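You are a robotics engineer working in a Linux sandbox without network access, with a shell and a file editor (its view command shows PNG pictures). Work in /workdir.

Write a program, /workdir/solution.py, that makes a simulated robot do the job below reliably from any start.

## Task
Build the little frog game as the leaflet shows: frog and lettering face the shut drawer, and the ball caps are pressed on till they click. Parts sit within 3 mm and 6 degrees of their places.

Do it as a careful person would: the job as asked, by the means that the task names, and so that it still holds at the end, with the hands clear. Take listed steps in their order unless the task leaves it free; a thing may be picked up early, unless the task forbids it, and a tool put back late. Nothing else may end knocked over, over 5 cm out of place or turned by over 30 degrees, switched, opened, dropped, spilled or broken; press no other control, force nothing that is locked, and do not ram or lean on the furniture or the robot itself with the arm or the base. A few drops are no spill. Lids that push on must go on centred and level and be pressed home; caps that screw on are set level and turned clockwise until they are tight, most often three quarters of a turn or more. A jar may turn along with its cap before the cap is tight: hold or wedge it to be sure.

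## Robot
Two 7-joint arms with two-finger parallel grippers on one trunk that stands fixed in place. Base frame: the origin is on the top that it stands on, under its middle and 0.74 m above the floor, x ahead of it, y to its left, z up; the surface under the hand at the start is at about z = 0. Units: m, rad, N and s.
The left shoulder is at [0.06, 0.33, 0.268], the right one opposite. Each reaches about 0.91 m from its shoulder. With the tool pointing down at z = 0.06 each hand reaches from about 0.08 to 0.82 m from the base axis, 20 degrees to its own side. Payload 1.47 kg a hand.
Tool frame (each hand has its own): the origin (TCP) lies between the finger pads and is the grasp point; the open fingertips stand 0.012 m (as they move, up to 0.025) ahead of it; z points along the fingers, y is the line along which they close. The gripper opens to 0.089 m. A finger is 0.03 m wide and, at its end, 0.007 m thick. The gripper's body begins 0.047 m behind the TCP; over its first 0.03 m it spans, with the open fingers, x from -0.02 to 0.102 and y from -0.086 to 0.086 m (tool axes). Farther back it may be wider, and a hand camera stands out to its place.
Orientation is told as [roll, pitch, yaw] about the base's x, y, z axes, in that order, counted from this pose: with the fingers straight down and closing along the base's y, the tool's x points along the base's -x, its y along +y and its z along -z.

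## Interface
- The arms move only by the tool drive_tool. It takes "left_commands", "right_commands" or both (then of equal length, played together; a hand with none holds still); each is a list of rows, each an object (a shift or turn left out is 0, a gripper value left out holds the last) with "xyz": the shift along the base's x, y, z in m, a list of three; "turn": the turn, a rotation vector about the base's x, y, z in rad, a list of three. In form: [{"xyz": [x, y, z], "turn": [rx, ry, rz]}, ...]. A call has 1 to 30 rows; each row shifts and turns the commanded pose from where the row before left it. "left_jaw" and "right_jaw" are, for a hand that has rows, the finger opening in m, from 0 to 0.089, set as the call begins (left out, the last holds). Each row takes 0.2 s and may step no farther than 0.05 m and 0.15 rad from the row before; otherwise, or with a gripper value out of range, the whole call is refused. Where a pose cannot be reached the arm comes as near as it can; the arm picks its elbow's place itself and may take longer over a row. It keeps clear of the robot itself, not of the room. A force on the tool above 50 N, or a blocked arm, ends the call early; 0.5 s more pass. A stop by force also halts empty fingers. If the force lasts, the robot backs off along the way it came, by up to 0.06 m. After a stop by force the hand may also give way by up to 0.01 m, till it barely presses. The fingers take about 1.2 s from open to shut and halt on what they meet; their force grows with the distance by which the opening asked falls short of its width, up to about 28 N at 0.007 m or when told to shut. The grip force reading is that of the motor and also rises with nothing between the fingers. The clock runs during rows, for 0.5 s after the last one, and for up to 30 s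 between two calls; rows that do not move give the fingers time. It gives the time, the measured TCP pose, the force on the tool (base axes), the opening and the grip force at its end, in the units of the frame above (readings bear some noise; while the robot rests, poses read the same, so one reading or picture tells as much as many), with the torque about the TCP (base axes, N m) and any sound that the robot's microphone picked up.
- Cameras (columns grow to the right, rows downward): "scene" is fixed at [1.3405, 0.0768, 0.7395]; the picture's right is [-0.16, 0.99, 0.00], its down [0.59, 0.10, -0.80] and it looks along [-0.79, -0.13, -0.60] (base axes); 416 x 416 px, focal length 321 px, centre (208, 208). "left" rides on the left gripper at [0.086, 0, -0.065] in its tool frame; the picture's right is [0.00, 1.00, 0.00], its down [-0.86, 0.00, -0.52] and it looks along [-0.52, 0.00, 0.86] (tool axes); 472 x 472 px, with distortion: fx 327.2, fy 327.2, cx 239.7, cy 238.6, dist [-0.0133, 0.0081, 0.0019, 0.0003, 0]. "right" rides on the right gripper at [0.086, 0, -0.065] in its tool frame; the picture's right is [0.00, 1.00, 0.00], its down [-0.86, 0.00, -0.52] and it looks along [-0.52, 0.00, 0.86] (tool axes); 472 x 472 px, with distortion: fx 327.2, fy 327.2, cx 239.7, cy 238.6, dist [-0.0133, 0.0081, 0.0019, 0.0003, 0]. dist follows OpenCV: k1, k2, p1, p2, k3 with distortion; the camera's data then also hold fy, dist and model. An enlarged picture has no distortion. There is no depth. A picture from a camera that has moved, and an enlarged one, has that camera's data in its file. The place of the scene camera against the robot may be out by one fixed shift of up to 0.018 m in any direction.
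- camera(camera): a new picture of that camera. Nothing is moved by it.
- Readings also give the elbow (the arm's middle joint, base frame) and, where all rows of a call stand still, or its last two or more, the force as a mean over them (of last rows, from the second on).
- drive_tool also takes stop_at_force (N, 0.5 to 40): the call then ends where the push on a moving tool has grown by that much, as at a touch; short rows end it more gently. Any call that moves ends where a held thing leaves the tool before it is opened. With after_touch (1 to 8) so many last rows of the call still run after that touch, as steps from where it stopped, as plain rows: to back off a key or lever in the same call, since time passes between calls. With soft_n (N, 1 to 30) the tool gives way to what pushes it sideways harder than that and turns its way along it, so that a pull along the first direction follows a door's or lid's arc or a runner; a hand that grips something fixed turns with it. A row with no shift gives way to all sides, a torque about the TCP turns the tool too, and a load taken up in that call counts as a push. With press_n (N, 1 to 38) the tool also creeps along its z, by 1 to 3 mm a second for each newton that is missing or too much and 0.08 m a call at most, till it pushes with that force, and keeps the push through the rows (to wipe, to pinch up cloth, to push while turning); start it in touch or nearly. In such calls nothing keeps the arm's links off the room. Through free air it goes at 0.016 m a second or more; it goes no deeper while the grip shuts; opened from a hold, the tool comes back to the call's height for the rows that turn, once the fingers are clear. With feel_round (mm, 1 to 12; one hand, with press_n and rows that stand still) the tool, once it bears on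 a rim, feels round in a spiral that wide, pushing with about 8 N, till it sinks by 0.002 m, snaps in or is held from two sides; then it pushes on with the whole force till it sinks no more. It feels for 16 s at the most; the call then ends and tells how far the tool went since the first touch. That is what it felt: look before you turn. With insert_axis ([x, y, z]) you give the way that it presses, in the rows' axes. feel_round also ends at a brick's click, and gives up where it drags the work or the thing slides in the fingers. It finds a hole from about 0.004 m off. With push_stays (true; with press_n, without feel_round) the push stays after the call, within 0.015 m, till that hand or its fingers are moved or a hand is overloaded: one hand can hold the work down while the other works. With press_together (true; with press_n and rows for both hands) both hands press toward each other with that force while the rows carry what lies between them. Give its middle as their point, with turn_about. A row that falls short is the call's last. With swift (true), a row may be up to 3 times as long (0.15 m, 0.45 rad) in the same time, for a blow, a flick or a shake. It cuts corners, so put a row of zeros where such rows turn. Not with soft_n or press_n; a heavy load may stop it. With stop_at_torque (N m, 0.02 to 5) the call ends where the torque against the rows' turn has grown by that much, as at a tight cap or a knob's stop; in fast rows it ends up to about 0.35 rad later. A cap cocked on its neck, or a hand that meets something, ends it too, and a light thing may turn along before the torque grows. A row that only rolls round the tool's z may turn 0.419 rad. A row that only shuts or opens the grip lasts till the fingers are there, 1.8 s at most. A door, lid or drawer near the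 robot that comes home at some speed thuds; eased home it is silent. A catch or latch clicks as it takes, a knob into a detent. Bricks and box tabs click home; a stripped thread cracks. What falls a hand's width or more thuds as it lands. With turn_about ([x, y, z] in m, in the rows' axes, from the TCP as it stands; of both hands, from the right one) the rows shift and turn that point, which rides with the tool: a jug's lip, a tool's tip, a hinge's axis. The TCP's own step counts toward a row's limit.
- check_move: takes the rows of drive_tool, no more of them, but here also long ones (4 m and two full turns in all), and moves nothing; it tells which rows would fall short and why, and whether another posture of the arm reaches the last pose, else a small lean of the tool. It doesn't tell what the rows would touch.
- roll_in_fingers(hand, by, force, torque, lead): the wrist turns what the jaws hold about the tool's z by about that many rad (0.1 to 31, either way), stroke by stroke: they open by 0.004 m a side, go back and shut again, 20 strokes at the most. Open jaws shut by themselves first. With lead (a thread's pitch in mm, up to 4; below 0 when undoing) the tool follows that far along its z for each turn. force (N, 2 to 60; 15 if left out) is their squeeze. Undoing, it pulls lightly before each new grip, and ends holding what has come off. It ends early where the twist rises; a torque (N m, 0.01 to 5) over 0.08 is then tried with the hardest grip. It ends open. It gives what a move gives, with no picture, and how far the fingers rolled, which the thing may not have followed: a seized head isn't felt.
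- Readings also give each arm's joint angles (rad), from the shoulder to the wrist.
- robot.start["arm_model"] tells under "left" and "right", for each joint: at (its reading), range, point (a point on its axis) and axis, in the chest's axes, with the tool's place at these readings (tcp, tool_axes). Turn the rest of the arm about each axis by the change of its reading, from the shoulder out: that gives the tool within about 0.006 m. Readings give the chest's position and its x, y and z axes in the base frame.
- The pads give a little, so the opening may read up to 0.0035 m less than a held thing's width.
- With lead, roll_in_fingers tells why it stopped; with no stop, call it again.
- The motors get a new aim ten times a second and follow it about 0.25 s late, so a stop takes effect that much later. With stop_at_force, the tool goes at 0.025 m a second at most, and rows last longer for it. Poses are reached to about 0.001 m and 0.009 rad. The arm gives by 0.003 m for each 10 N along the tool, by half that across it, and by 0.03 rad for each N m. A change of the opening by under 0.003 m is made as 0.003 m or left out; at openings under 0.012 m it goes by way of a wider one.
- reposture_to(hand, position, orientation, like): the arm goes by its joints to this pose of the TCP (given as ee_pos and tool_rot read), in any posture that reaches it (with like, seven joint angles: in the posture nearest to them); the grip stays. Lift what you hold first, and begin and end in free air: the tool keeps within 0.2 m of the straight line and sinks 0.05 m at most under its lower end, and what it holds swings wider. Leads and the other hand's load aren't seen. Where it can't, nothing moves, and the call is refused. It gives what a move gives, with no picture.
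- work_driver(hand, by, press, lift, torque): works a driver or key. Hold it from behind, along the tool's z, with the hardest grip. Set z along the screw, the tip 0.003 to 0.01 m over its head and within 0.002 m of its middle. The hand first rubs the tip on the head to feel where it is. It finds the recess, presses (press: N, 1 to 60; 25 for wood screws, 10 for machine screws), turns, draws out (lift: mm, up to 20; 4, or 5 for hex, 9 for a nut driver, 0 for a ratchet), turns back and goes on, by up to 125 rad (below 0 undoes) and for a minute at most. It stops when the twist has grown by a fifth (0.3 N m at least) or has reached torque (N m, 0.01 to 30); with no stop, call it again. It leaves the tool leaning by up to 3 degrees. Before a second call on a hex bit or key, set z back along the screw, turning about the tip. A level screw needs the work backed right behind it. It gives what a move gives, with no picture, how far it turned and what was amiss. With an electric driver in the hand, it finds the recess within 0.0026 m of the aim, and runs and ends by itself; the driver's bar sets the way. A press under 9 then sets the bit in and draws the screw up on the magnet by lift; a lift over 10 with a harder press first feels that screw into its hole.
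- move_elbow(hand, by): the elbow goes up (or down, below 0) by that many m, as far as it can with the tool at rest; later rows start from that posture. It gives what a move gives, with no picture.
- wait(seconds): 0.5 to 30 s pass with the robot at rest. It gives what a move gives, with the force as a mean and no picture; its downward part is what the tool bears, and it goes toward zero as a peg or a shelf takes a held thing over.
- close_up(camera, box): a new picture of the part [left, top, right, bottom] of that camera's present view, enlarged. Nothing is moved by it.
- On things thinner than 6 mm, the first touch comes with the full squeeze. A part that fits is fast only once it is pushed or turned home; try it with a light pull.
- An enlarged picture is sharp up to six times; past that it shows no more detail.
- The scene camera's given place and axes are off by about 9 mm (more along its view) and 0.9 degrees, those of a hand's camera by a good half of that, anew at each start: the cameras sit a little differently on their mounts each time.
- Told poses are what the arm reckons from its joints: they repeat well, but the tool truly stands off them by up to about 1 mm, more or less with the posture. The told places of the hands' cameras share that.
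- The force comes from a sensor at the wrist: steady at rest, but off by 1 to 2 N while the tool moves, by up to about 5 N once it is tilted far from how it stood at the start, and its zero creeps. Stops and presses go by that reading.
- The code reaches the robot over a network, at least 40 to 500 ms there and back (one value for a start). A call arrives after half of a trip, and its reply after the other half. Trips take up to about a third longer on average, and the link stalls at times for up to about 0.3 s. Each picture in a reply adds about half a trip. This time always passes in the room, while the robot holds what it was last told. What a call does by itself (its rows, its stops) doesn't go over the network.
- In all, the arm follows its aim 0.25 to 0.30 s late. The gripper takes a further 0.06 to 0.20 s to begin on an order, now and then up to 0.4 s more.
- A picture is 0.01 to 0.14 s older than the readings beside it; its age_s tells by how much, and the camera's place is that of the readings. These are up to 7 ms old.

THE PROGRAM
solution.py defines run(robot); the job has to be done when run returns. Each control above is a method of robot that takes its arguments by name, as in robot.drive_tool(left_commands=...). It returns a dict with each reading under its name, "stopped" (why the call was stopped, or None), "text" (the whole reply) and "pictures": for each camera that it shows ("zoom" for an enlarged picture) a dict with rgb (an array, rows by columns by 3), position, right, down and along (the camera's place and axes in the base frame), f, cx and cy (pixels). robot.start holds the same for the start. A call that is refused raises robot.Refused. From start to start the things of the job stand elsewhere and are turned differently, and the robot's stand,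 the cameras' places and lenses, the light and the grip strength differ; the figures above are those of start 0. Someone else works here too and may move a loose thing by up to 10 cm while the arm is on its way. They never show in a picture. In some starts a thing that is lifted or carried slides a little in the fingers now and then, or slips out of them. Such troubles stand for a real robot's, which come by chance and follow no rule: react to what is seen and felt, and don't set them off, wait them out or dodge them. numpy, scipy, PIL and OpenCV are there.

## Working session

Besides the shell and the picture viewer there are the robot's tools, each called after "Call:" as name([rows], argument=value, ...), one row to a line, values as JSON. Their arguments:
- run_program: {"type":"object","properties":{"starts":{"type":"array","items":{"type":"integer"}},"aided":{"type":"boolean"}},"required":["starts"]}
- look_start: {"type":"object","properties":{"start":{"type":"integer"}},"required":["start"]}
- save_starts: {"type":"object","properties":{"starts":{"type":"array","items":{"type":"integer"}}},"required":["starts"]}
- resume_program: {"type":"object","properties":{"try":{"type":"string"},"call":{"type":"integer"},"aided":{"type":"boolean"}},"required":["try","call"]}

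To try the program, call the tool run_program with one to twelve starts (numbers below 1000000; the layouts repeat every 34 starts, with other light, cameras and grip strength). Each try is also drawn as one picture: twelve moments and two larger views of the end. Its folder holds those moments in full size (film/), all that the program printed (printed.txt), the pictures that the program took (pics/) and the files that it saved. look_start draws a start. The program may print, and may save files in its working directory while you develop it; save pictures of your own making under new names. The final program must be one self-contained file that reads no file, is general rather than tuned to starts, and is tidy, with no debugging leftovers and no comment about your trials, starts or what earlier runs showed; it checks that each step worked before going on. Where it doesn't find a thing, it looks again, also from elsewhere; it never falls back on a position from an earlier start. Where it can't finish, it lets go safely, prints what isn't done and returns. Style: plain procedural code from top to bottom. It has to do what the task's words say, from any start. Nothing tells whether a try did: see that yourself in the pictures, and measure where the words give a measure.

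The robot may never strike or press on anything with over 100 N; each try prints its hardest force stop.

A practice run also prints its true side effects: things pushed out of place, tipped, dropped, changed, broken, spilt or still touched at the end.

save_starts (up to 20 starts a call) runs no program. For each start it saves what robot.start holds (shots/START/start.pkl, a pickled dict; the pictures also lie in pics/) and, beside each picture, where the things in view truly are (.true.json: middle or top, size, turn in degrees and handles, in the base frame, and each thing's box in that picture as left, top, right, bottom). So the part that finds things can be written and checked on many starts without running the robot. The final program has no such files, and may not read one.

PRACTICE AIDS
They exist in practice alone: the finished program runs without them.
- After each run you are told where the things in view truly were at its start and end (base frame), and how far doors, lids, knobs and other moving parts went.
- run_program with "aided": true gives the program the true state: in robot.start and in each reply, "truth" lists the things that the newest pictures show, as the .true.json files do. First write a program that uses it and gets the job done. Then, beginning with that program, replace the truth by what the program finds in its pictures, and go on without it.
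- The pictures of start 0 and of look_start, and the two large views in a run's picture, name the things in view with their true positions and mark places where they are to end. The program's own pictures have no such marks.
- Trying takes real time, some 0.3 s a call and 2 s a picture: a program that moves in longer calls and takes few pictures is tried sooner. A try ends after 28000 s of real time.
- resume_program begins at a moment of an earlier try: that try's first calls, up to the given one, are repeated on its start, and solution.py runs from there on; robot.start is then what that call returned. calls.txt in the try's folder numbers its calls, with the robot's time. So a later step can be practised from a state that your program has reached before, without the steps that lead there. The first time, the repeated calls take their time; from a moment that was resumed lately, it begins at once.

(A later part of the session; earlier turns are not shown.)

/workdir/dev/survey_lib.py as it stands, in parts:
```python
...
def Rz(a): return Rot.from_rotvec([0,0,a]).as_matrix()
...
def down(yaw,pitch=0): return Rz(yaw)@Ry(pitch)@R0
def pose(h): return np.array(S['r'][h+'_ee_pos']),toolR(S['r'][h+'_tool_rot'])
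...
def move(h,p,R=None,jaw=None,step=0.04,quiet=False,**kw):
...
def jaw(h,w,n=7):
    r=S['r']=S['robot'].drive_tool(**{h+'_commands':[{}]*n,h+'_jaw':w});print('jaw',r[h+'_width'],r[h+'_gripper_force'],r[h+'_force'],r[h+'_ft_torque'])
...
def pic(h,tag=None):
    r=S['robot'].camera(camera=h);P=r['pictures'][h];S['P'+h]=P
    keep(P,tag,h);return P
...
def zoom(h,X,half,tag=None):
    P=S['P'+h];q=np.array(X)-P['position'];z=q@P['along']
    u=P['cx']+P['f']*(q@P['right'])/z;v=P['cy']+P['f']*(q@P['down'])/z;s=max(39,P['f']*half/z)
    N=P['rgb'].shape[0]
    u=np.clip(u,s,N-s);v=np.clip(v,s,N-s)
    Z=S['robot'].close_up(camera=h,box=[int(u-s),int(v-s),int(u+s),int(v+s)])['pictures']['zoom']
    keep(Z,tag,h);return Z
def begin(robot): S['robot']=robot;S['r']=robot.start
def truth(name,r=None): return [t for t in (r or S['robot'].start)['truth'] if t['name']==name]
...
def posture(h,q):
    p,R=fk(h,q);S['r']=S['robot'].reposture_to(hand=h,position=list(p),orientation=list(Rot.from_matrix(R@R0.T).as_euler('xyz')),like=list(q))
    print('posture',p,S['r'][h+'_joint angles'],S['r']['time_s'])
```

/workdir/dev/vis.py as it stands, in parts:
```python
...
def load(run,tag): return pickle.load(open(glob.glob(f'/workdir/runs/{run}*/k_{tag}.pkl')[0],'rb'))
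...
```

```bash
cd /workdir; cat dev/vis.py dev/mont.py; cat dev/t.py; cat shots/0/pics/000_scene.true.json | head -c 5000
```

```text
import numpy as np, pickle, glob, cv2
from scipy.spatial.transform import Rotation as Rot
from scipy.ndimage import map_coordinates, gaussian_filter, gaussian_filter1d
from scipy.optimize import least_squares
np.set_printoptions(precision=4,suppress=True,linewidth=170)
def Rz(a): return Rot.from_rotvec([0,0,a]).as_matrix()
def load(run,tag): return pickle.load(open(glob.glob(f'/workdir/runs/{run}*/k_{tag}.pkl')[0],'rb'))
def camRp(P,d=np.zeros(6)):
    C=np.array([P['right'],P['down'],P['along']]).T
    U,_,V=np.linalg.svd(C);C=U@V
    return C@Rot.from_rotvec(d[3:]).as_matrix(),P['position']+C@d[:3]
def proj(P,X,d=np.zeros(6)):
    C,p=camRp(P,d);q=(np.atleast_2d(X)-p)@C;x=q[:,0]/q[:,2];y=q[:,1]/q[:,2]
    if 'dist' in P:
        k1,k2,p1,p2,k3=P['dist'];r=x*x+y*y;s=1+k1*r+k2*r*r
        x,y=x*s+2*p1*x*y+p2*(r+2*x*x),y*s+p1*(r+2*y*y)+2*p2*x*y
    return np.c_[P['cx']+P['f']*x,P['cy']+P['f']*y]-0.5
def ray(P,uv,d=np.zeros(6)):
    C,p=camRp(P,d);uv=np.atleast_2d(uv).astype(float)+0.5
    return p,np.c_[(uv[:,0]-P['cx'])/P['f'],(uv[:,1]-P['cy'])/P['f'],np.ones(len(uv))]@C.T
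def onplane(P,uv,n,c,d=np.zeros(6)):
    p,r=ray(P,uv,d);return p+r*((c-p@n)/(r@n))[:,None]
def ortho(P,O,ex,ey,lim,d=np.zeros(6),px=700,grid=0.005,gam=0.75):
    """picture re-projected on plane O+a*ex+b*ey with a mm grid"""
    a0,a1,b0,b1=lim;s=max(a1-a0,b1-b0)/px
    A,B=np.meshgrid(np.arange(a0,a1,s),np.arange(b1,b0,-s))
    uv=proj(P,np.array(O)+A.reshape(-1,1)*ex+B.reshape(-1,1)*ey,d).astype(np.float32)
    im=cv2.remap(P['rgb'][:,:,::-1].copy(),uv[:,0].reshape(A.shape),uv[:,1].reshape(A.shape),cv2.INTER_CUBIC)
    im=(255*(im/255.)**gam).astype(np.uint8);o=im.copy()
    for k in range(int(np.ceil(a0/grid)),int(a1/grid)+1):
        x=int(round((k*grid-a0)/s));cv2.line(o,(x,0),(x,9999),(255,255,0),1);cv2.putText(im,'%g'%round(k*grid*1000,1),(x+2,12),0,0.38,(255,0,255),1);cv2.putText(o,'%g'%round(k*grid*1000,1),(x+2,12),0,0.38,(255,0,255),1)
    for k in range(int(np.ceil(b0/grid)),int(b1/grid)+1):
        y=int(round((b1-k*grid)/s));cv2.line(o,(0,y),(9999,y),(255,255,0),1);cv2.putText(im,'%g'%round(k*grid*1000,1),(2,y-2),0,0.38,(255,0,255),1);cv2.putText(o,'%g'%round(k*grid*1000,1),(2,y-2),0,0.38,(255,0,255),1)
    return cv2.addWeighted(im,0.7,o,0.3,0)
def sheet(ims,cols,f='/tmp/a.png'):
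    h=max(i.shape[0] for i in ims);w=max(i.shape[1] for i in ims)
    ims=[np.pad(i,((0,h-i.shape[0]),(0,w-i.shape[1]),(0,0))) for i in ims]
    while len(ims)%cols: ims.append(np.zeros_like(ims[0]))
    cv2.imwrite(f,np.vstack([np.hstack(ims[i:i+cols]) for i in range(0,len(ims),cols)]))
import sys,pickle,glob,numpy as np,cv2
# usage: mont.py run cols size tag tag ...   (tags: k_ pickles or pics file stems); output /tmp/a.png
run=glob.glob('/workdir/runs/%s*'%sys.argv[1])[0];cols=int(sys.argv[2]);sz=int(sys.argv[3]);ims=[]
for t in sys.argv[4:]:
    f=glob.glob(f'{run}/k_{t}.pkl')
    if f: im=pickle.load(open(f[0],'rb'))['rgb'][:,:,::-1]
    else: im=cv2.imread((glob.glob(f'{run}/pics/{t}*.png')+glob.glob(f'{run}/{t}*.png')+glob.glob(f'{run}/film/{t}*.png'))[0])
    im=cv2.resize(im,(sz,sz),interpolation=cv2.INTER_CUBIC if sz>im.shape[0] else cv2.INTER_AREA)
    im=(255*(im/255.)**0.75).astype(np.uint8)
    cv2.putText(im,t,(4,14),0,0.5,(255,0,255),1);ims.append(im)
while len(ims)%cols: ims.append(np.zeros_like(ims[0]))
cv2.imwrite('/tmp/a.png',np.vstack([np.hstack(ims[i:i+cols]) for i in range(0,len(ims),cols)]))
def run(robot):
    begin(robot)
    def tr(name):
        r=robot.camera(camera='scene');t=truth(name,r)[0];print(name,t['centre'],t['yaw'],t['tilt']);return np.array(t['centre'])*[1,1,0],np.radians(t['yaw'])
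    move('left',[0.3,0.65,0.42],down(1.5))
    move('right',[.35,0,.3],down(np.radians(-135)))
    for az in(.6,1.1,1.6,2.2):
        try: posture('left',[-az,.35,0,.9,0,1.5,-1])
        except Exception as e: print(e);continue
        for X in [(.194,.265,.06)]:
            for pit in(0,-.25,.25):
                p,R=pose('right')
                t=robot.check_move(right_commands=[{'turn':list(R[:,1]*pit)},{'xyz':list(np.r_[X[:2],.2]-p)},{'xyz':[0,0,X[2]-.2]}])['text'];print(' ',pit,t[27:110])
    for k in range(3):
        c,a=tr('game case');P=c+Rz(a)@[.109,.099,0];y=a
        move('right',P+[0,0,.25],down(y),jaw=.05,quiet=True)
        move('right',P+[0,0,.205],down(y),quiet=True)
        if np.linalg.norm(tr('game case')[0]-c)<.002:break
    move('right',P+[0,0,.155],down(y),stop_at_force=10);jaw('right',0)
    if S['r']['right_width']<.015: return
    for i in range(3):
        p,R=pose('right')
        r=S['r']=robot.drive_tool(right_commands=[{'turn':[0,0,-.04]}]*10,turn_about=list((c-p)*[1,1,0]))
        print(r['right_force'],r['right_ft_torque'],r['right_width'],np.degrees(r['right_tool_rot']),r['stopped']);tr('game case')
    p,R=pose('right')
    move('right',p+[.03,0,0],step=.01);tr('game case')
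    move('right',p+[.03,.03,0],step=.01);tr('game case')
    move('right',p+[.03,.03,.01],step=.005);tr('game case')
    move('right',p+[.03,.03,.04],step=.005);tr('game case')
    move('right',p+[.03,.03,0],step=.005);tr('game case')
    jaw('right',.05);move('right',p+[.03,.03,.15])
{"time_s": 0.0, "things": [{"name": "game case", "centre": [0.416, -0.094, 0.089], "size": [0.24, 0.22, 0.177], "yaw": 38.0, "tilt": 0, "foot_top_z": [0.0, 0.177], "box": [159, 155, 247, 245]}, {"name": "back board", "centre": [0.138, 0.074, 0.07], "size": [0.206, 0.006, 0.132], "yaw": 135.0, "tilt": 0, "foot_top_z": [0.004, 0.136], "box": [232, 152, 271, 185]}, {"name": "side board", "centre": [0.173, 0.11, 0.053], "size": [0.186, 0.006, 0.098], "yaw": 135.0, "tilt": 0, "foot_top_z": [0.004, 0.102], "box": [245, 159, 278, 187]}, {"name": "side board", "centre": [0.209, 0.145, 0.053], "size": [0.186, 0.006, 0.098], "yaw": 135.0, "tilt": 0, "foot_top_z": [0.004, 0.102], "box": [249, 164, 287, 195]}, {"name": "frog", "centre": [0.601, -0.443, 0.033], "size": [0.046, 0.064, 0.066], "yaw": 111.0, "tilt": 0, "foot_top_z": [0.0, 0.066], "box": [80, 223, 97, 244]}, {"name": "mill post", "centre": [0.368, 0.163, 0.03], "size": [0.012, 0.018, 0.05], "yaw": 135.0, "tilt": 0, "foot_top_z": [0.005, 0.055], "box": [268, 202, 275, 214]}, {"name": "bridge", "centre": [0.283, 0.247, 0.033], "size": [0.058, 0.012, 0.056], "yaw": -135.0, "tilt": 0, "foot_top_z": [0.005, 0.061], "box": [287, 191, 301, 206]}, {"name": "mill post", "centre": [0.332, 0.198, 0.03], "size": [0.012, 0.018, 0.05], "yaw": 135.0, "tilt": 0, "foot_top_z": [0.005, 0.055], "box": [278, 198, 285, 209]}, {"name": "bridge", "centre": [0.23, 0.301, 0.033], "size": [0.058, 0.012, 0.056], "yaw": -135.0, "tilt": 0, "foot_top_z": [0.005, 0.061],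 "box": [300, 185, 314, 199]}, {"name": "mill wheel", "centre": [0.632, -0.012, 0.015], "size": [0.062, 0.029, 0.029], "yaw": -143.0, "tilt": 0, "foot_top_z": [0.0, 0.029], "box": [207, 250, 220, 265]}, {"name": "score drawer", "centre": [0.693, -0.201, 0.019], "size": [0.216, 0.227, 0.037], "yaw": -140.0, "tilt": 0, "foot_top_z": [0.0, 0.037], "box": [103, 229, 192, 304]}, {"name": "ball cap", "centre": [0.454, -0.32, 0.013], "size": [0.025, 0.025, 0.035], "yaw": 39.0, "tilt": 90, "foot_top_z": [0.0, 0.025], "box": [134, 208, 142, 217]}, {"name": "ball cap", "centre": [0.808, -0.357, 0.013], "size": [0.025, 0.025, 0.035], "yaw": -92.0, "tilt": 90, "foot_top_z": [0.0, 0.025], "box": [77, 282, 92, 292]}, {"name": "leaflet", "centre": [0.452, -0.537, 0.133], "size": [0.42, 0.193, 0.265], "yaw": 141.0, "tilt": 0, "foot_top_z": [0.0, 0.265], "box": [0, 124, 145, 247]}]}
```

View /workdir/start0/pics/000_scene.png

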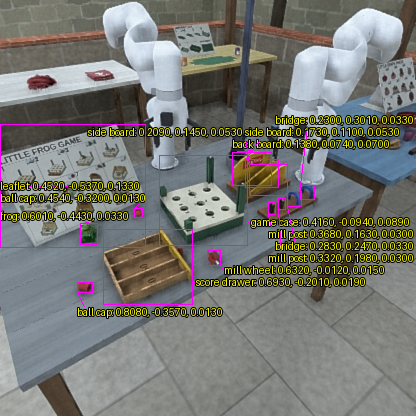

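```bash
cd /workdir; cat > dev/lay.py <<'E'
import json,numpy as np,cv2,sys
ims=[]
S=420
for s in map(int,sys.argv[1:]):
    th=json.load(open(f'shots/{s}/pics/000_scene.true.json'))['things']
    im=np.full((S,S,3),255,np.uint8)
    P=lambda p:(int(S/2-(p[1]+0.15)*S/1.15),int(S-(p[0]+.05)*S/1.15))
    cv2.circle(im,P((0.06,-.33)),int(.72*S/1.15),(200,200,200),1);cv2.circle(im,P((0.06,.33)),int(.72*S/1.15),(200,200,200),1)
    cv2.circle(im,P((0.06,-.33)),4,(0,0,0),-1);cv2.circle(im,P((0.06,.33)),4,(0,0,0),-1)
    a=np.array([.707,.707])*.49;u=np.array([.707,-.707]);cv2.line(im,P(a-u),P(a+u),(0,0,0),1)
    for t in th:
        c=np.array(t['centre'][:2]);a=np.radians(t['yaw']);R=np.array([[np.cos(a),-np.sin(a)],[np.sin(a),np.cos(a)]]);sx,sy=np.array(t['size'][:2])/2
        if t['name']=='ball cap':sx=.0175
        col={'game case':(0,120,0),'score drawer':(0,160,200),'frog':(0,220,0),'ball cap':(0,0,255),'mill wheel':(255,0,255)}.get(t['name'],(90,90,90))
        cv2.polylines(im,[np.array([P(c+R@[i*sx,j*sy]) for i,j in((1,1),(1,-1),(-1,-1),(-1,1))])],True,col,2)
        if t['name']=='game case': cv2.polylines(im,[np.array([P(c+R@p) for p in((.11,-.11),(.11,-.35),(-.11,-.35),(-.11,-.11))])],True,(255,150,0),1)
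        if t['name'] in('score drawer','frog'): cv2.line(im,P(c),P(c+R@[0,-sy-.02]),col,2)
    cv2.putText(im,str(s),(5,20),0,.7,(0,0,0),2);ims.append(im)
while len(ims)%4: ims.append(ims[0]*0)
cv2.imwrite('/tmp/a.png',np.vstack([np.hstack(ims[i:i+4]) for i in range(0,len(ims),4)]))
E
python3 dev/lay.py $(seq 0 15); cp /tmp/a.png /tmp/l0.png; python3 dev/lay.py $(seq 16 33); cp /tmp/a.png /tmp/l1.png
```

```text
(no output)
```

View /tmp/l0.png

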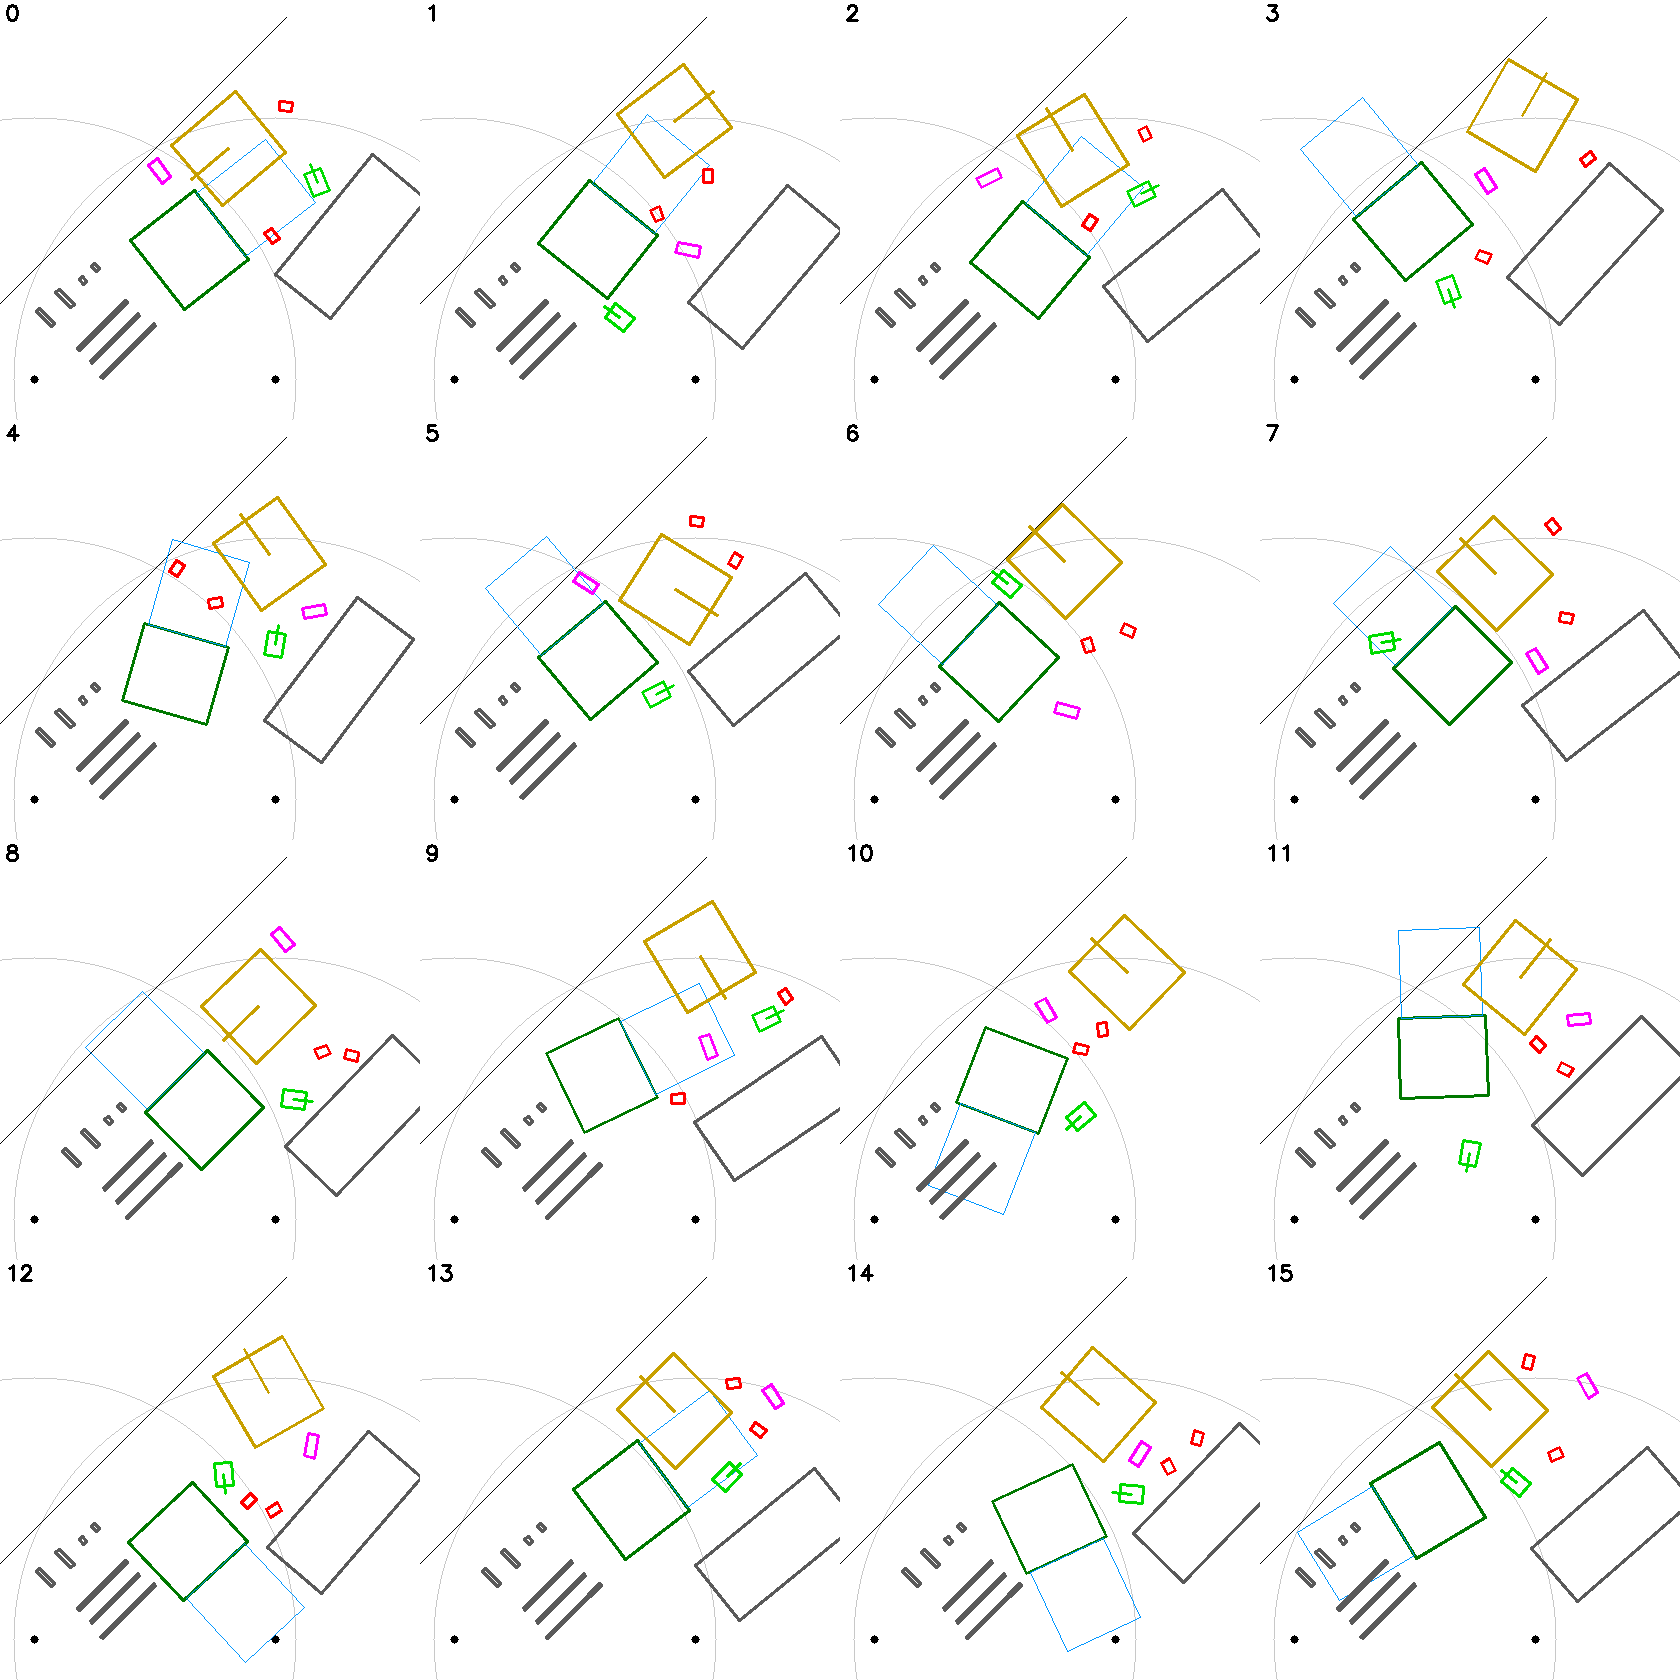

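View /tmp/l1.png

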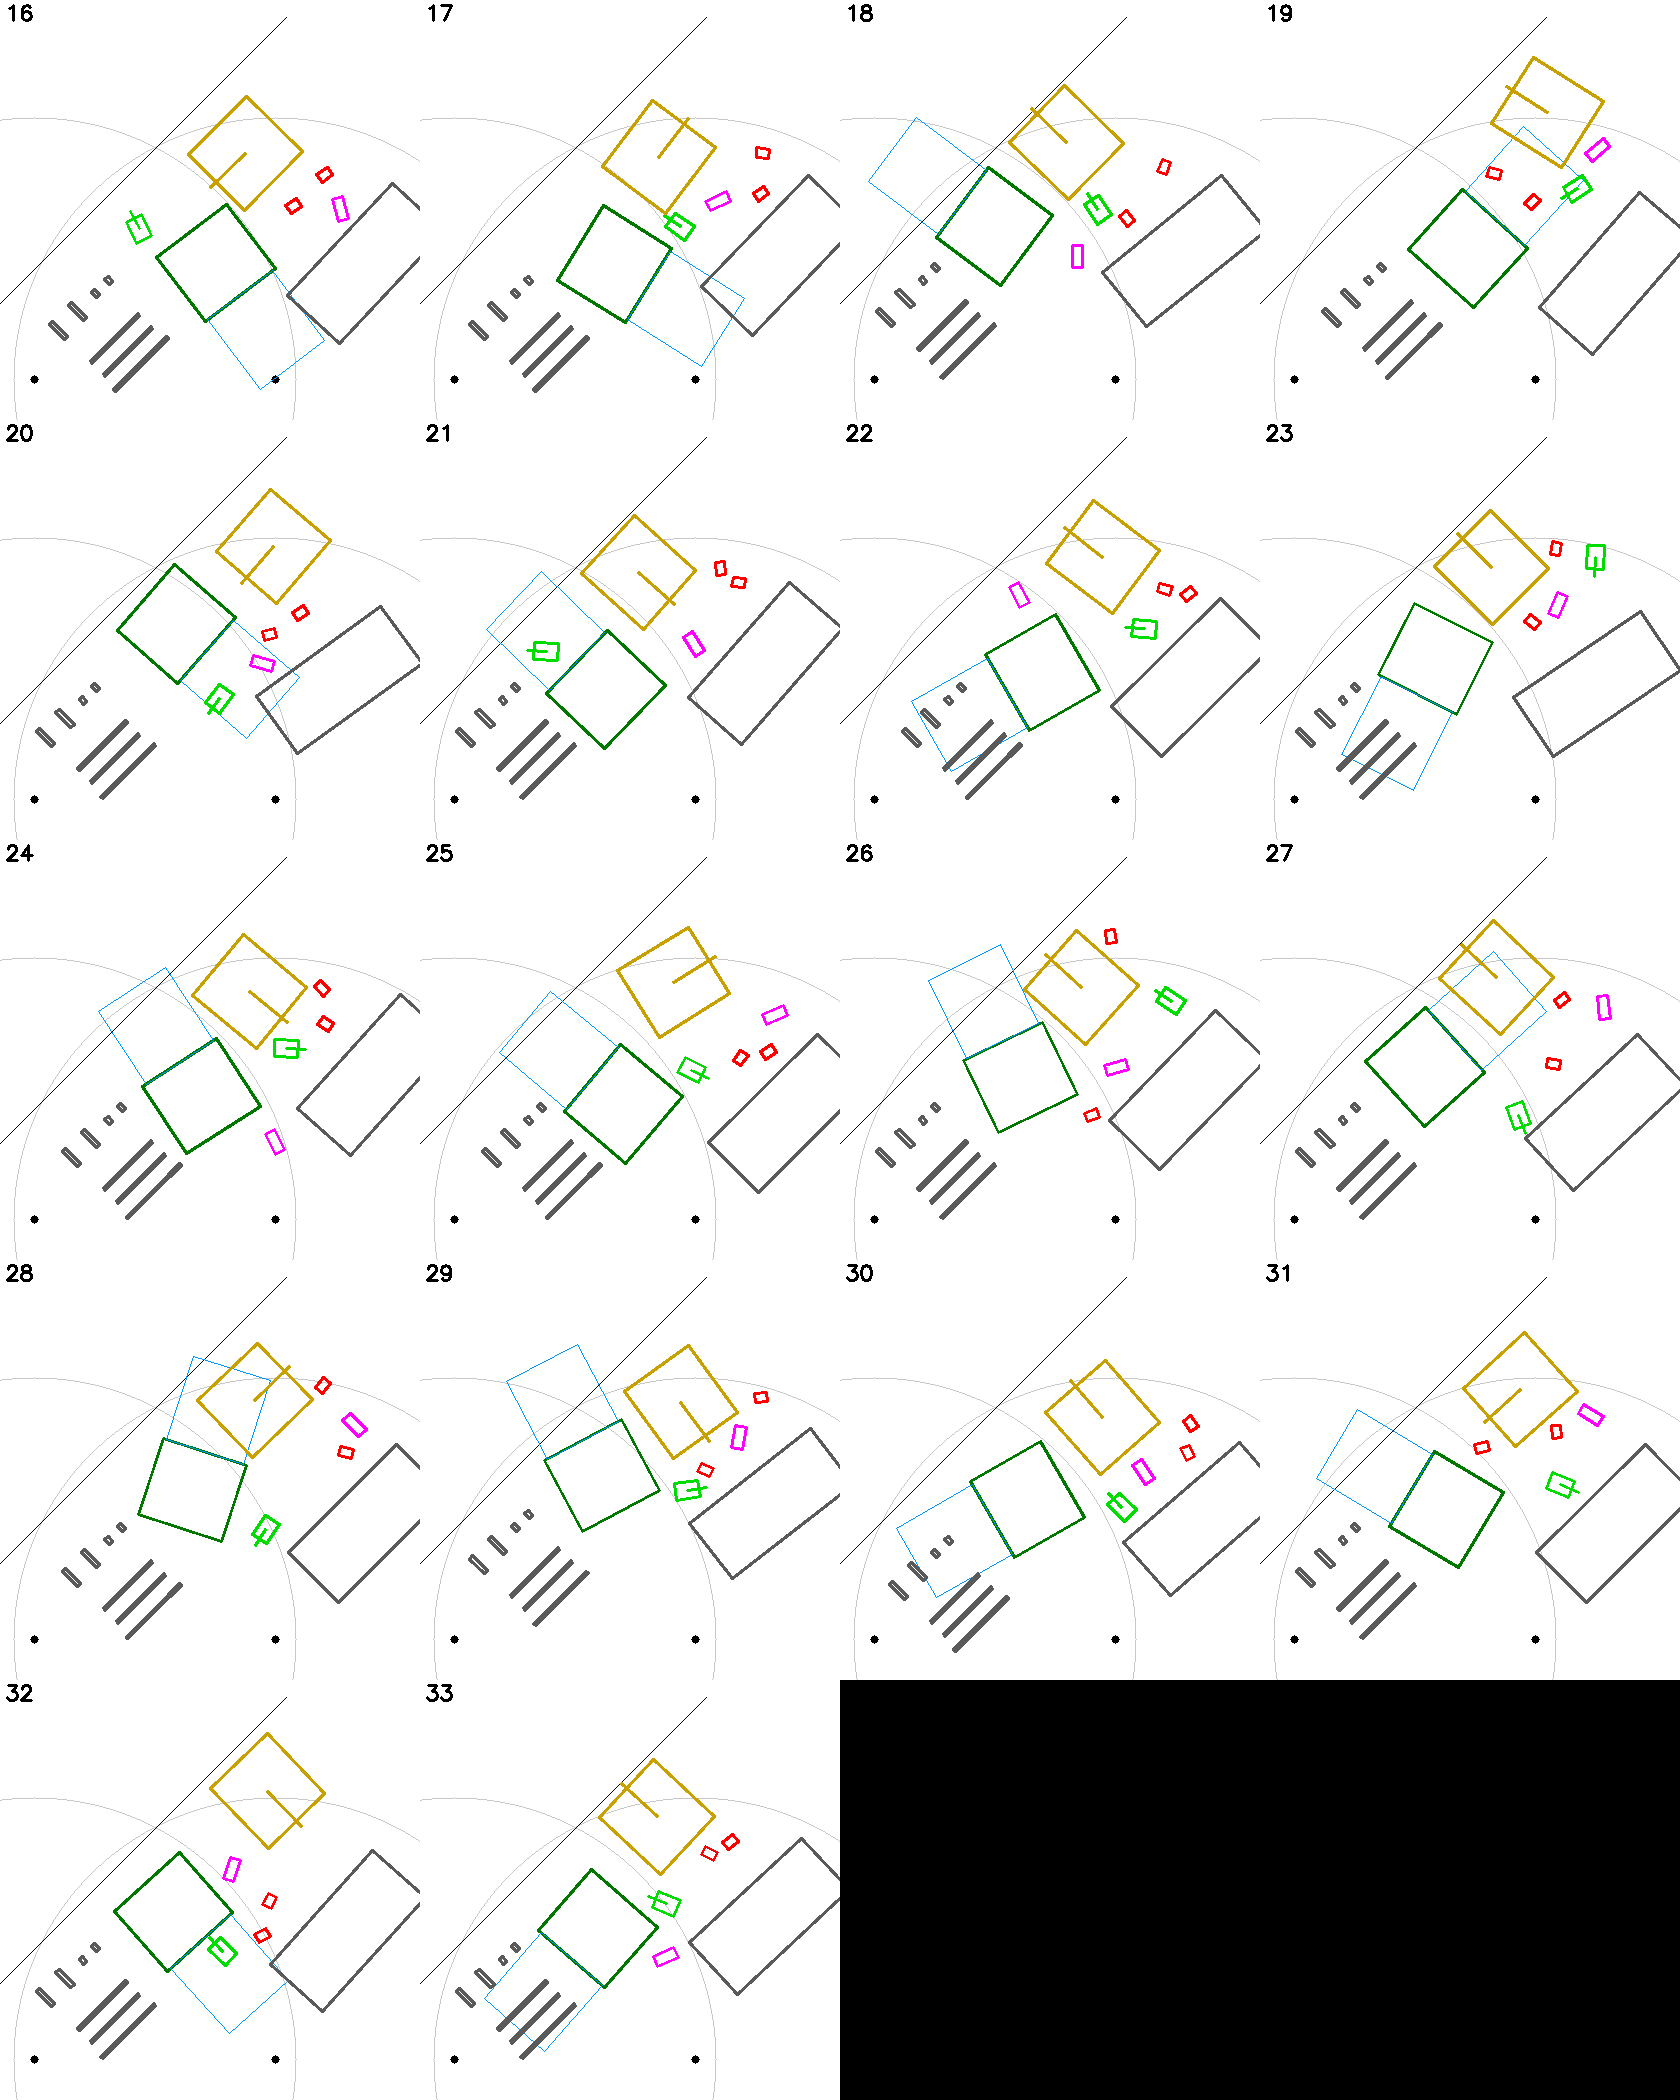

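```bash
cd /workdir; cat runs/014*/printed.txt | tail -32 | cut -c1-220; python3 - <<'E'
import cv2,numpy as np,pickle
ims=[]
for s in range(0,34,3):
    st=pickle.load(open(f'shots/{s}/start.pkl','rb'))
    ims.append(cv2.resize(st['pictures']['right']['rgb'][:,:,::-1],(400,400)))
cv2.imwrite('/tmp/a.png',np.vstack([np.hstack(ims[i:i+4]) for i in range(0,12,4)]))
E
```

```text
  -0.25 : row 2, 3 (row 2: the arm would meet the other arm; short by 0.088 m and 0.0 rad; 
  0.25 : row 2, 3 (row 2: the arm would meet the other arm; short by 0.085 m and 0.0 rad; 
posture [0.042  0.9445 0.5077] [-1.58, 0.351, -0.038, 0.899, 0.021, 1.503, -1.012] 16.6
  0 : row 2, 3 (row 2: the arm would meet the other arm; short by 0.057 m and 0.0 rad; 
  -0.25 : row 2, 3 (row 2: the arm would meet the other arm; short by 0.063 m and 0.0 rad; 
  0.25 : row 2, 3 (row 2: the arm would meet the other arm; short by 0.049 m and 0.0 rad; 
posture [-0.3018  0.8271  0.5077] [-2.175, 0.353, -0.037, 0.895, 0.016, 1.503, -1.009] 20.4
  0 : row 2, 3 (row 2: the arm would meet the other arm; short by 0.02 m and 0.0 rad; n
  -0.25 : row 2, 3 (row 2: the arm would meet the other arm; short by 0.017 m and 0.0 rad; 
  0.25 : row 2, 3 (row 2: the arm would meet the other arm; short by 0.019 m and 0.0 rad; 
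game case [0.441, -0.035, 0.089] -149.0 0
game case [0.441, -0.035, 0.089] -149.0 0
r t 29.2 [ 0.3984 -0.1755  0.1554] err [-0.2  0.5  0.4] rot 0.002 F [0.0, -0.1, 0.0] T [0.03, 0.0, 0.0] w 0.0499 0.1 j7 0.047  
jaw 0.0218 24.8 [0.8, -2.9, 0.2] [-0.05, -0.12, -0.08]
[0.4, -2.5, 0.1] [-0.04, -0.08, 0.57] 0.0246 [   0.1146    0.1146 -170.7987] None
game case [0.426, -0.023, 0.089] -164.0 0
[0.2, 0.0, 0.1] [0.01, 0.02, 0.0] 0.0 [ -0.1146   0.2865 165.0118] stopped in row 10 (right hand): the held thing left the tool; the commanded pose is now the measured one
game case [0.435, -0.023, 0.089] -176.0 0
[-0.5, -0.3, -0.1] [0.06, -0.08, -0.01] 0.0 [  0.       0.4011 141.9789] None
game case [0.435, -0.023, 0.089] -176.0 0
r t 44.5 [ 0.3251 -0.0458  0.1562] err [ 0.3 -0.4 -0.2] rot 0.001 F [-0.3, -0.2, 0.1] T [0.04, -0.05, 0.0] w 0.0 20.3 j7 1.518  
game case [0.435, -0.023, 0.089] -176.0 0
r t 46.9 [ 0.3246 -0.0151  0.1567] err [-0.2  0.3  0.3] rot 0.001 F [0.0, -0.1, 0.3] T [0.02, -0.02, 0.0] w 0.0 20.0 j7 1.555  
game case [0.435, -0.023, 0.089] -176.0 0
r t 48.8 [ 0.3243 -0.0153  0.166 ] err [-0.5  0.1 -0.4] rot 0.000 F [-0.8, -0.1, 0.5] T [0.02, -0.13, -0.01] w 0.0 19.4 j7 1.557  
game case [0.435, -0.023, 0.089] -176.0 0
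r t 51.8 [ 0.3251 -0.0159  0.1964] err [ 0.3 -0.5 -0. ] rot 0.000 F [-0.2, 0.1, 0.3] T [0.0, -0.03, 0.01] w 0.0 19.3 j7 1.557  
game case [0.435, -0.023, 0.089] -176.0 0
r t 55.1 [ 0.3252 -0.0149  0.1568] err [0.4 0.5 0.4] rot 0.000 F [0.0, 0.1, 0.5] T [0.0, -0.01, 0.0] w 0.0 19.6 j7 1.552  
game case [0.435, -0.023, 0.089] -176.0 0
jaw 0.0499 0.1 [-0.1, -0.2, 0.8] [0.04, -0.02, 0.01]
r t 60.6 [ 0.3251 -0.0156  0.3066] err [ 0.3 -0.2  0.2] rot 0.002 F [0.4, -0.1, 0.3] T [0.03, 0.06, 0.0] w 0.0499 0.0 j7 1.567  
```

View /tmp/a.png

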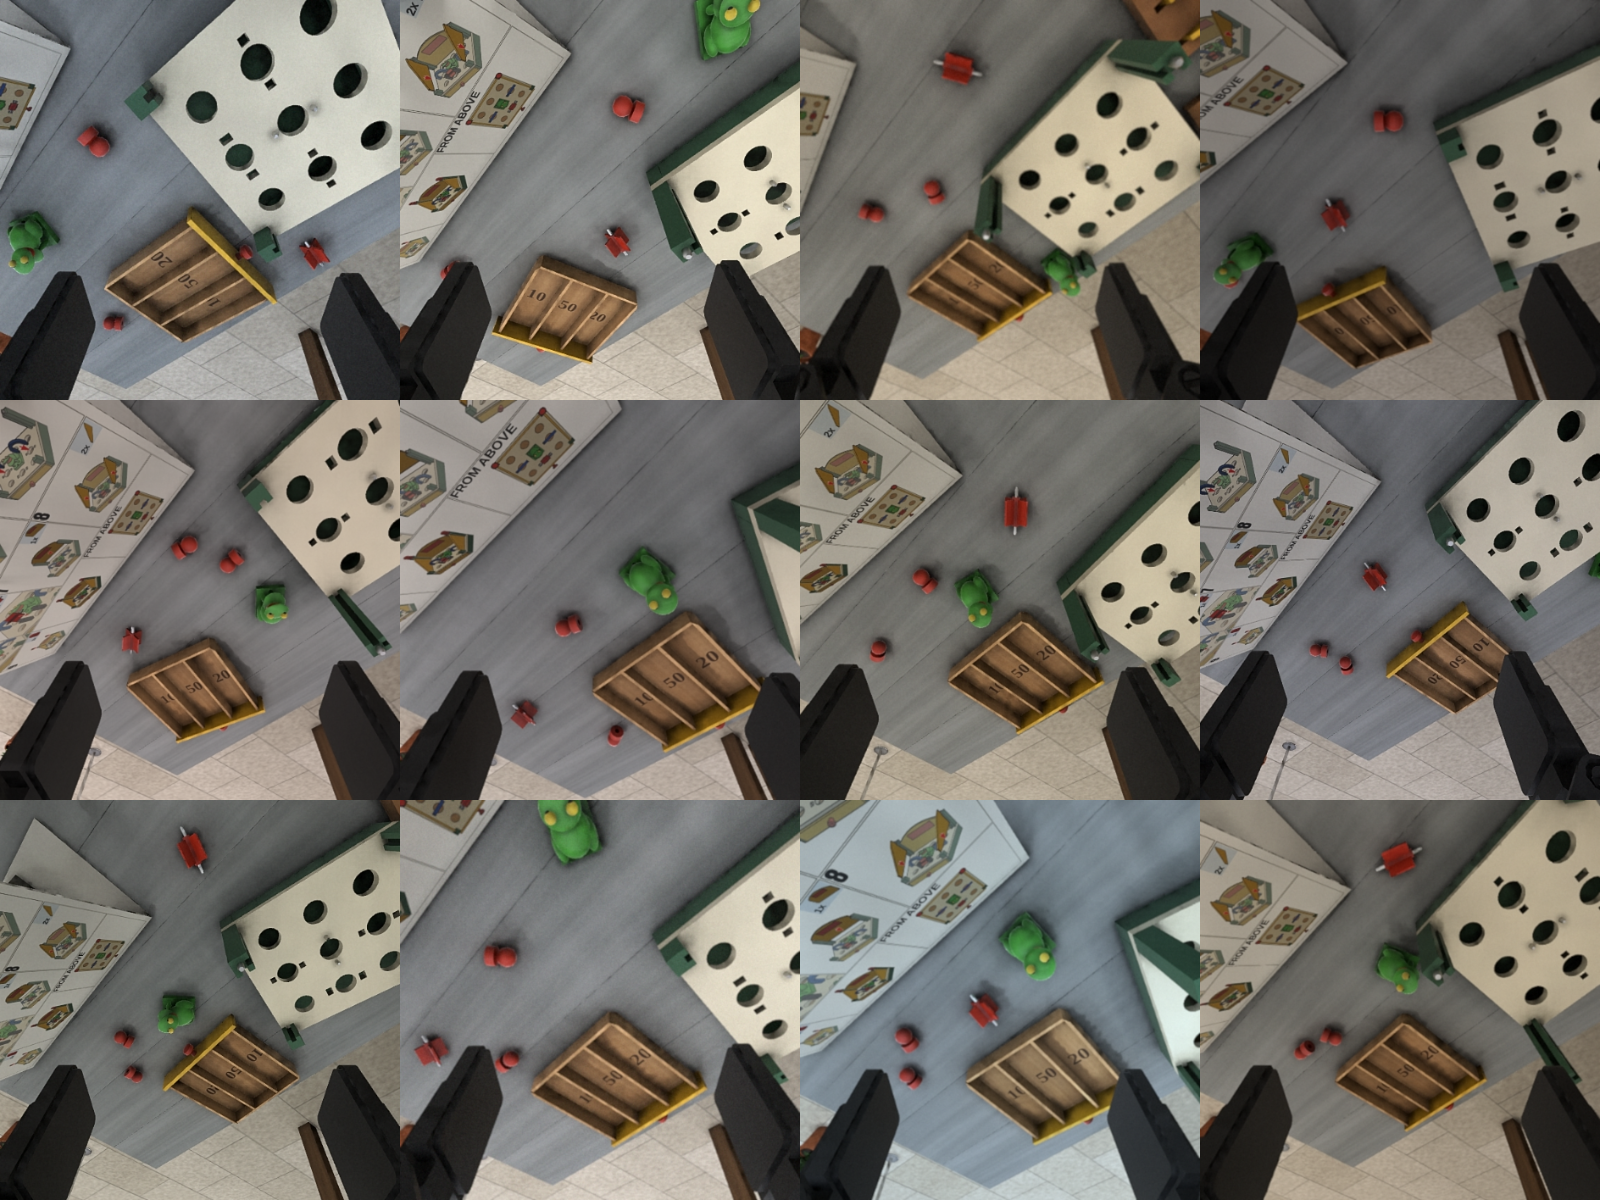

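```bash
cd /workdir; cat > dev/t.py <<'E'
def run(robot):
    begin(robot)
    def tr(name):
        r=robot.camera(camera='scene');t=truth(name,r)[0];print(name,t['centre'],t['yaw'],t['tilt']);return np.array(t['centre'])*[1,1,0],np.radians(t['yaw'])
    move('left',[0.3,0.65,0.42],down(1.5))
    move('right',[.35,0,.3],down(np.radians(-135)))
    for q in([-2.2,.35,0,.9,0,1.5,-1],[-2.6,.35,0,.9,0,1.5,-1],[-2.9,.35,0,.9,0,1.5,-1],[-2.6,.8,0,1.5,0,1.5,-1]):
        try: posture('left',q)
        except Exception as e: print(e);continue
        for X in [(.194,.265,.06)]:
            for rv in([0,0,0],[.15,.15,0],[.3,.3,0]):
                p,R=pose('right')
                t=robot.check_move(right_commands=[{'turn':rv},{'xyz':list(np.r_[X[:2],.2]-p)},{'xyz':[0,0,X[2]-.2]}])['text'];print(' ',rv,t[0:130])
    for k in range(4):
        c,a=tr('game case');P=c+Rz(a)@[0,.002,0];y=a+np.pi
        move('right',P+[0,0,.27],down(y),jaw=.07,quiet=True)
        move('right',P+[0,0,.11],down(y),quiet=True)
        if np.linalg.norm(tr('game case')[0]-c)<.002:break
    pic('right','h');zoom('right',P+[0,0,.06],.05,'hz')
    jaw('right',.056)
    move('right',P+[0,0,.08],down(y),stop_at_force=5)
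    move('right',P+[0,0,.068],down(y),stop_at_force=3,step=.002)
    move('right',P+[0,0,.0785],down(y))
    jaw('right',0)
    pic('right','g');zoom('right',P+[0,0,.06],.05,'gz')
    if S['r']['right_width']<.015: return
    for i in range(4):
        r=S['r']=robot.drive_tool(right_commands=[{'turn':[0,0,.05]}]*10)
        print(r['right_force'],r['right_ft_torque'],r['right_width'],np.degrees(r['right_tool_rot']),r['stopped']);tr('game case')
    p,R=pose('right')
    move('right',p+[.03,0,0],step=.01);tr('game case')
    move('right',p+[.03,0,0.01],step=.005);tr('game case')
    r=S['r']=robot.drive_tool(right_commands=[{'turn':[0,0,.05]}]*10)
    print(r['right_force'],r['right_ft_torque'],r['right_width'],np.degrees(r['right_tool_rot']),r['stopped']);tr('game case')
    pic('right','l');zoom('right',pose('right')[0],.05,'lz')
    move('right',p+[.03,0,0],step=.005);tr('game case')
    jaw('right',.07);move('right',p+[.03,0,.2])
E
cat dev/survey_lib.py dev/t.py > solution.py
```

```text
(no output)
```

Call:
run_program(starts=[15], aided=true)

```text
start 15: the program ran to its end; ended at 69 s after 51 calls; force stops 0; side effects: rana leaflet is still touched; picture: runs/015_start15/film.png
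truly, at the start (base frame, m): game case middle [0.441, -0.035, 0.089], turned -149.0 degrees; back board middle [0.138, 0.074, 0.07], turned 135.0 degrees; side board middle [0.173, 0.11, 0.053], turned 135.0 degrees; side board middle [0.209, 0.145, 0.053], turned 135.0 degrees; frog middle [0.49, -0.276, 0.033], turned 141.0 degrees; mill post middle [0.368, 0.163, 0.03], turned 135.0 degrees; bridge middle [0.283, 0.247, 0.033], turned -135.0 degrees; mill post middle [0.332, 0.198, 0.03], turned 135.0 degrees; bridge middle [0.23, 0.301, 0.033], turned -135.0 degrees; mill wheel middle [0.756, -0.472, 0.015], turned 31.0 degrees; score drawer middle [0.692, -0.205, 0.019], turned 135.0 degrees; ball cap middle [0.821, -0.311, 0.013], turned -13.0 degrees; ball cap middle [0.567, -0.385, 0.013], turned -67.0 degrees; leaflet middle [0.376, -0.54, 0.133], turned 131.0 degrees
truly, at the end (base frame, m): game case middle [0.448, -0.039, 0.089], turned -149.0 degrees; back board middle [0.138, 0.074, 0.07], turned 135.0 degrees; side board middle [0.209, 0.145, 0.053], turned 135.0 degrees; frog middle [0.49, -0.276, 0.033], turned 141.0 degrees; mill post middle [0.368, 0.163, 0.03], turned 135.0 degrees; bridge middle [0.283, 0.247, 0.033], turned -135.0 degrees; mill post middle [0.332, 0.198, 0.03], turned 135.0 degrees; bridge middle [0.23, 0.301, 0.033], turned -135.0 degrees; mill wheel middle [0.756, -0.472, 0.015], turned 31.0 degrees; score drawer middle [0.692, -0.205, 0.019], turned 135.0 degrees; ball cap middle [0.821, -0.311, 0.013], turned -13.0 degrees; ball cap middle [0.567, -0.385, 0.013], turned -67.0 degrees; press board middle [-0.338, 0.786, 0.015], turned -45.0 degrees; press block middle [-0.29, 0.877, 0.011], turned 135.0 degrees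; grape bag middle [-0.449, 0.894, 0.025], turned 135.0 degrees; press block middle [-0.385, 0.972, 0.011], turned 135.0 degrees
s far along as the tool got 
r t 39.4 [ 0.4419 -0.0368  0.0792] err [-0.1 -0.1  0.7] rot 0.002 F [-0.6, 0.5, 2.4] T [-0.03, -0.06, -0.01] w 0.0562 0.0 j7 -3.056  
jaw 0.0499 25.3 [-1.5, -0.1, 6.3] [0.17, 0.01, 0.08]
[-3.4, -1.7, 9.1] [0.09, 0.07, 0.23] 0.0445 [ 0.1146  0.     60.3325] None
game case [0.44, -0.036, 0.089] -149.0 0
[0.1, 0.1, 0.9] [0.01, -0.03, -0.01] 0.0059 [ 0.6303 -0.2865 79.813 ] stopped in row 7 (right hand): the held thing left the tool; the commanded pose is now the measured one
game case [0.447, -0.037, 0.089] -150.0 0
[-0.7, 1.3, -0.5] [0.06, 0.01, -0.04] 0.0059 [ 0.2292  0.     80.0995] stopped in row 2 (right hand): the arm was blocked (upper arm on something outside); the commanded pose is now the measured one
game case [0.447, -0.038, 0.089] -149.0 0
[-1.3, 2.3, -1.6] [0.12, 0.02, -0.03] 0.0059 [-0.2865  0.4011 80.5006] stopped in row 2 (right hand): the arm was blocked (upper arm on something outside); the commanded pose is now the measured one
game case [0.447, -0.038, 0.089] -149.0 0
r t 55.5 [ 0.4344 -0.0341  0.083 ] err [-29.7  -0.2   0.1] rot 0.006 F [-1.4, 3.1, -2.2] T [0.09, 0.06, -0.02] w 0.0059 24.9 j7 -3.058 stopped in row 2 (right hand): the arm was blocked (upper arm on something outside); the commanded pose is now the measured one 
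game case [0.447, -0.038, 0.089] -149.0 0
r t 57.4 [ 0.4348 -0.0345  0.0831] err [-29.3  -0.6  -9.8] rot 0.006 F [-2.1, 3.4, -2.1] T [0.02, 0.01, -0.02] w 0.0059 24.4 j7 -3.06 stopped in row 2 (right hand): the arm was blocked (upper arm on something outside); the commanded pose is now the measured one 
game case [0.447, -0.039, 0.089] -149.0 0
[-2.3, 3.5, -2.3] [0.05, 0.04, -0.01] 0.0059 [-0.8021  1.0886 81.1308] stopped in row 2 (right hand): the arm was blocked (upper arm on something outside); the commanded pose is now the measured one
game case [0.448, -0.039, 0.089] -149.0 0
r t 62.3 [ 0.4349 -0.035   0.083 ] err [-29.2  -1.1   0.1] rot 0.005 F [-2.3, 3.7, -2.3] T [0.06, 0.06, -0.01] w 0.0059 24.7 j7 -3.06 stopped in row 2 (right hand): the arm was blocked (upper arm on something outside); the commanded pose is now the measured one 
game case [0.448, -0.039, 0.089] -149.0 0
jaw 0.0698 0.0 [0.1, -0.2, -0.1] [0.03, 0.0, 0.0]
r t 68.4 [ 0.433  -0.0411  0.0976] err [ -31.1   -7.2 -185.3] rot 0.013 F [0.0, -0.6, 0.1] T [0.09, 0.01, 0.0] w 0.0698 0.1 j7 -3.056 stopped in row 2 (right hand): the arm was blocked (upper arm on something outside); the commanded pose is now the measured one
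```

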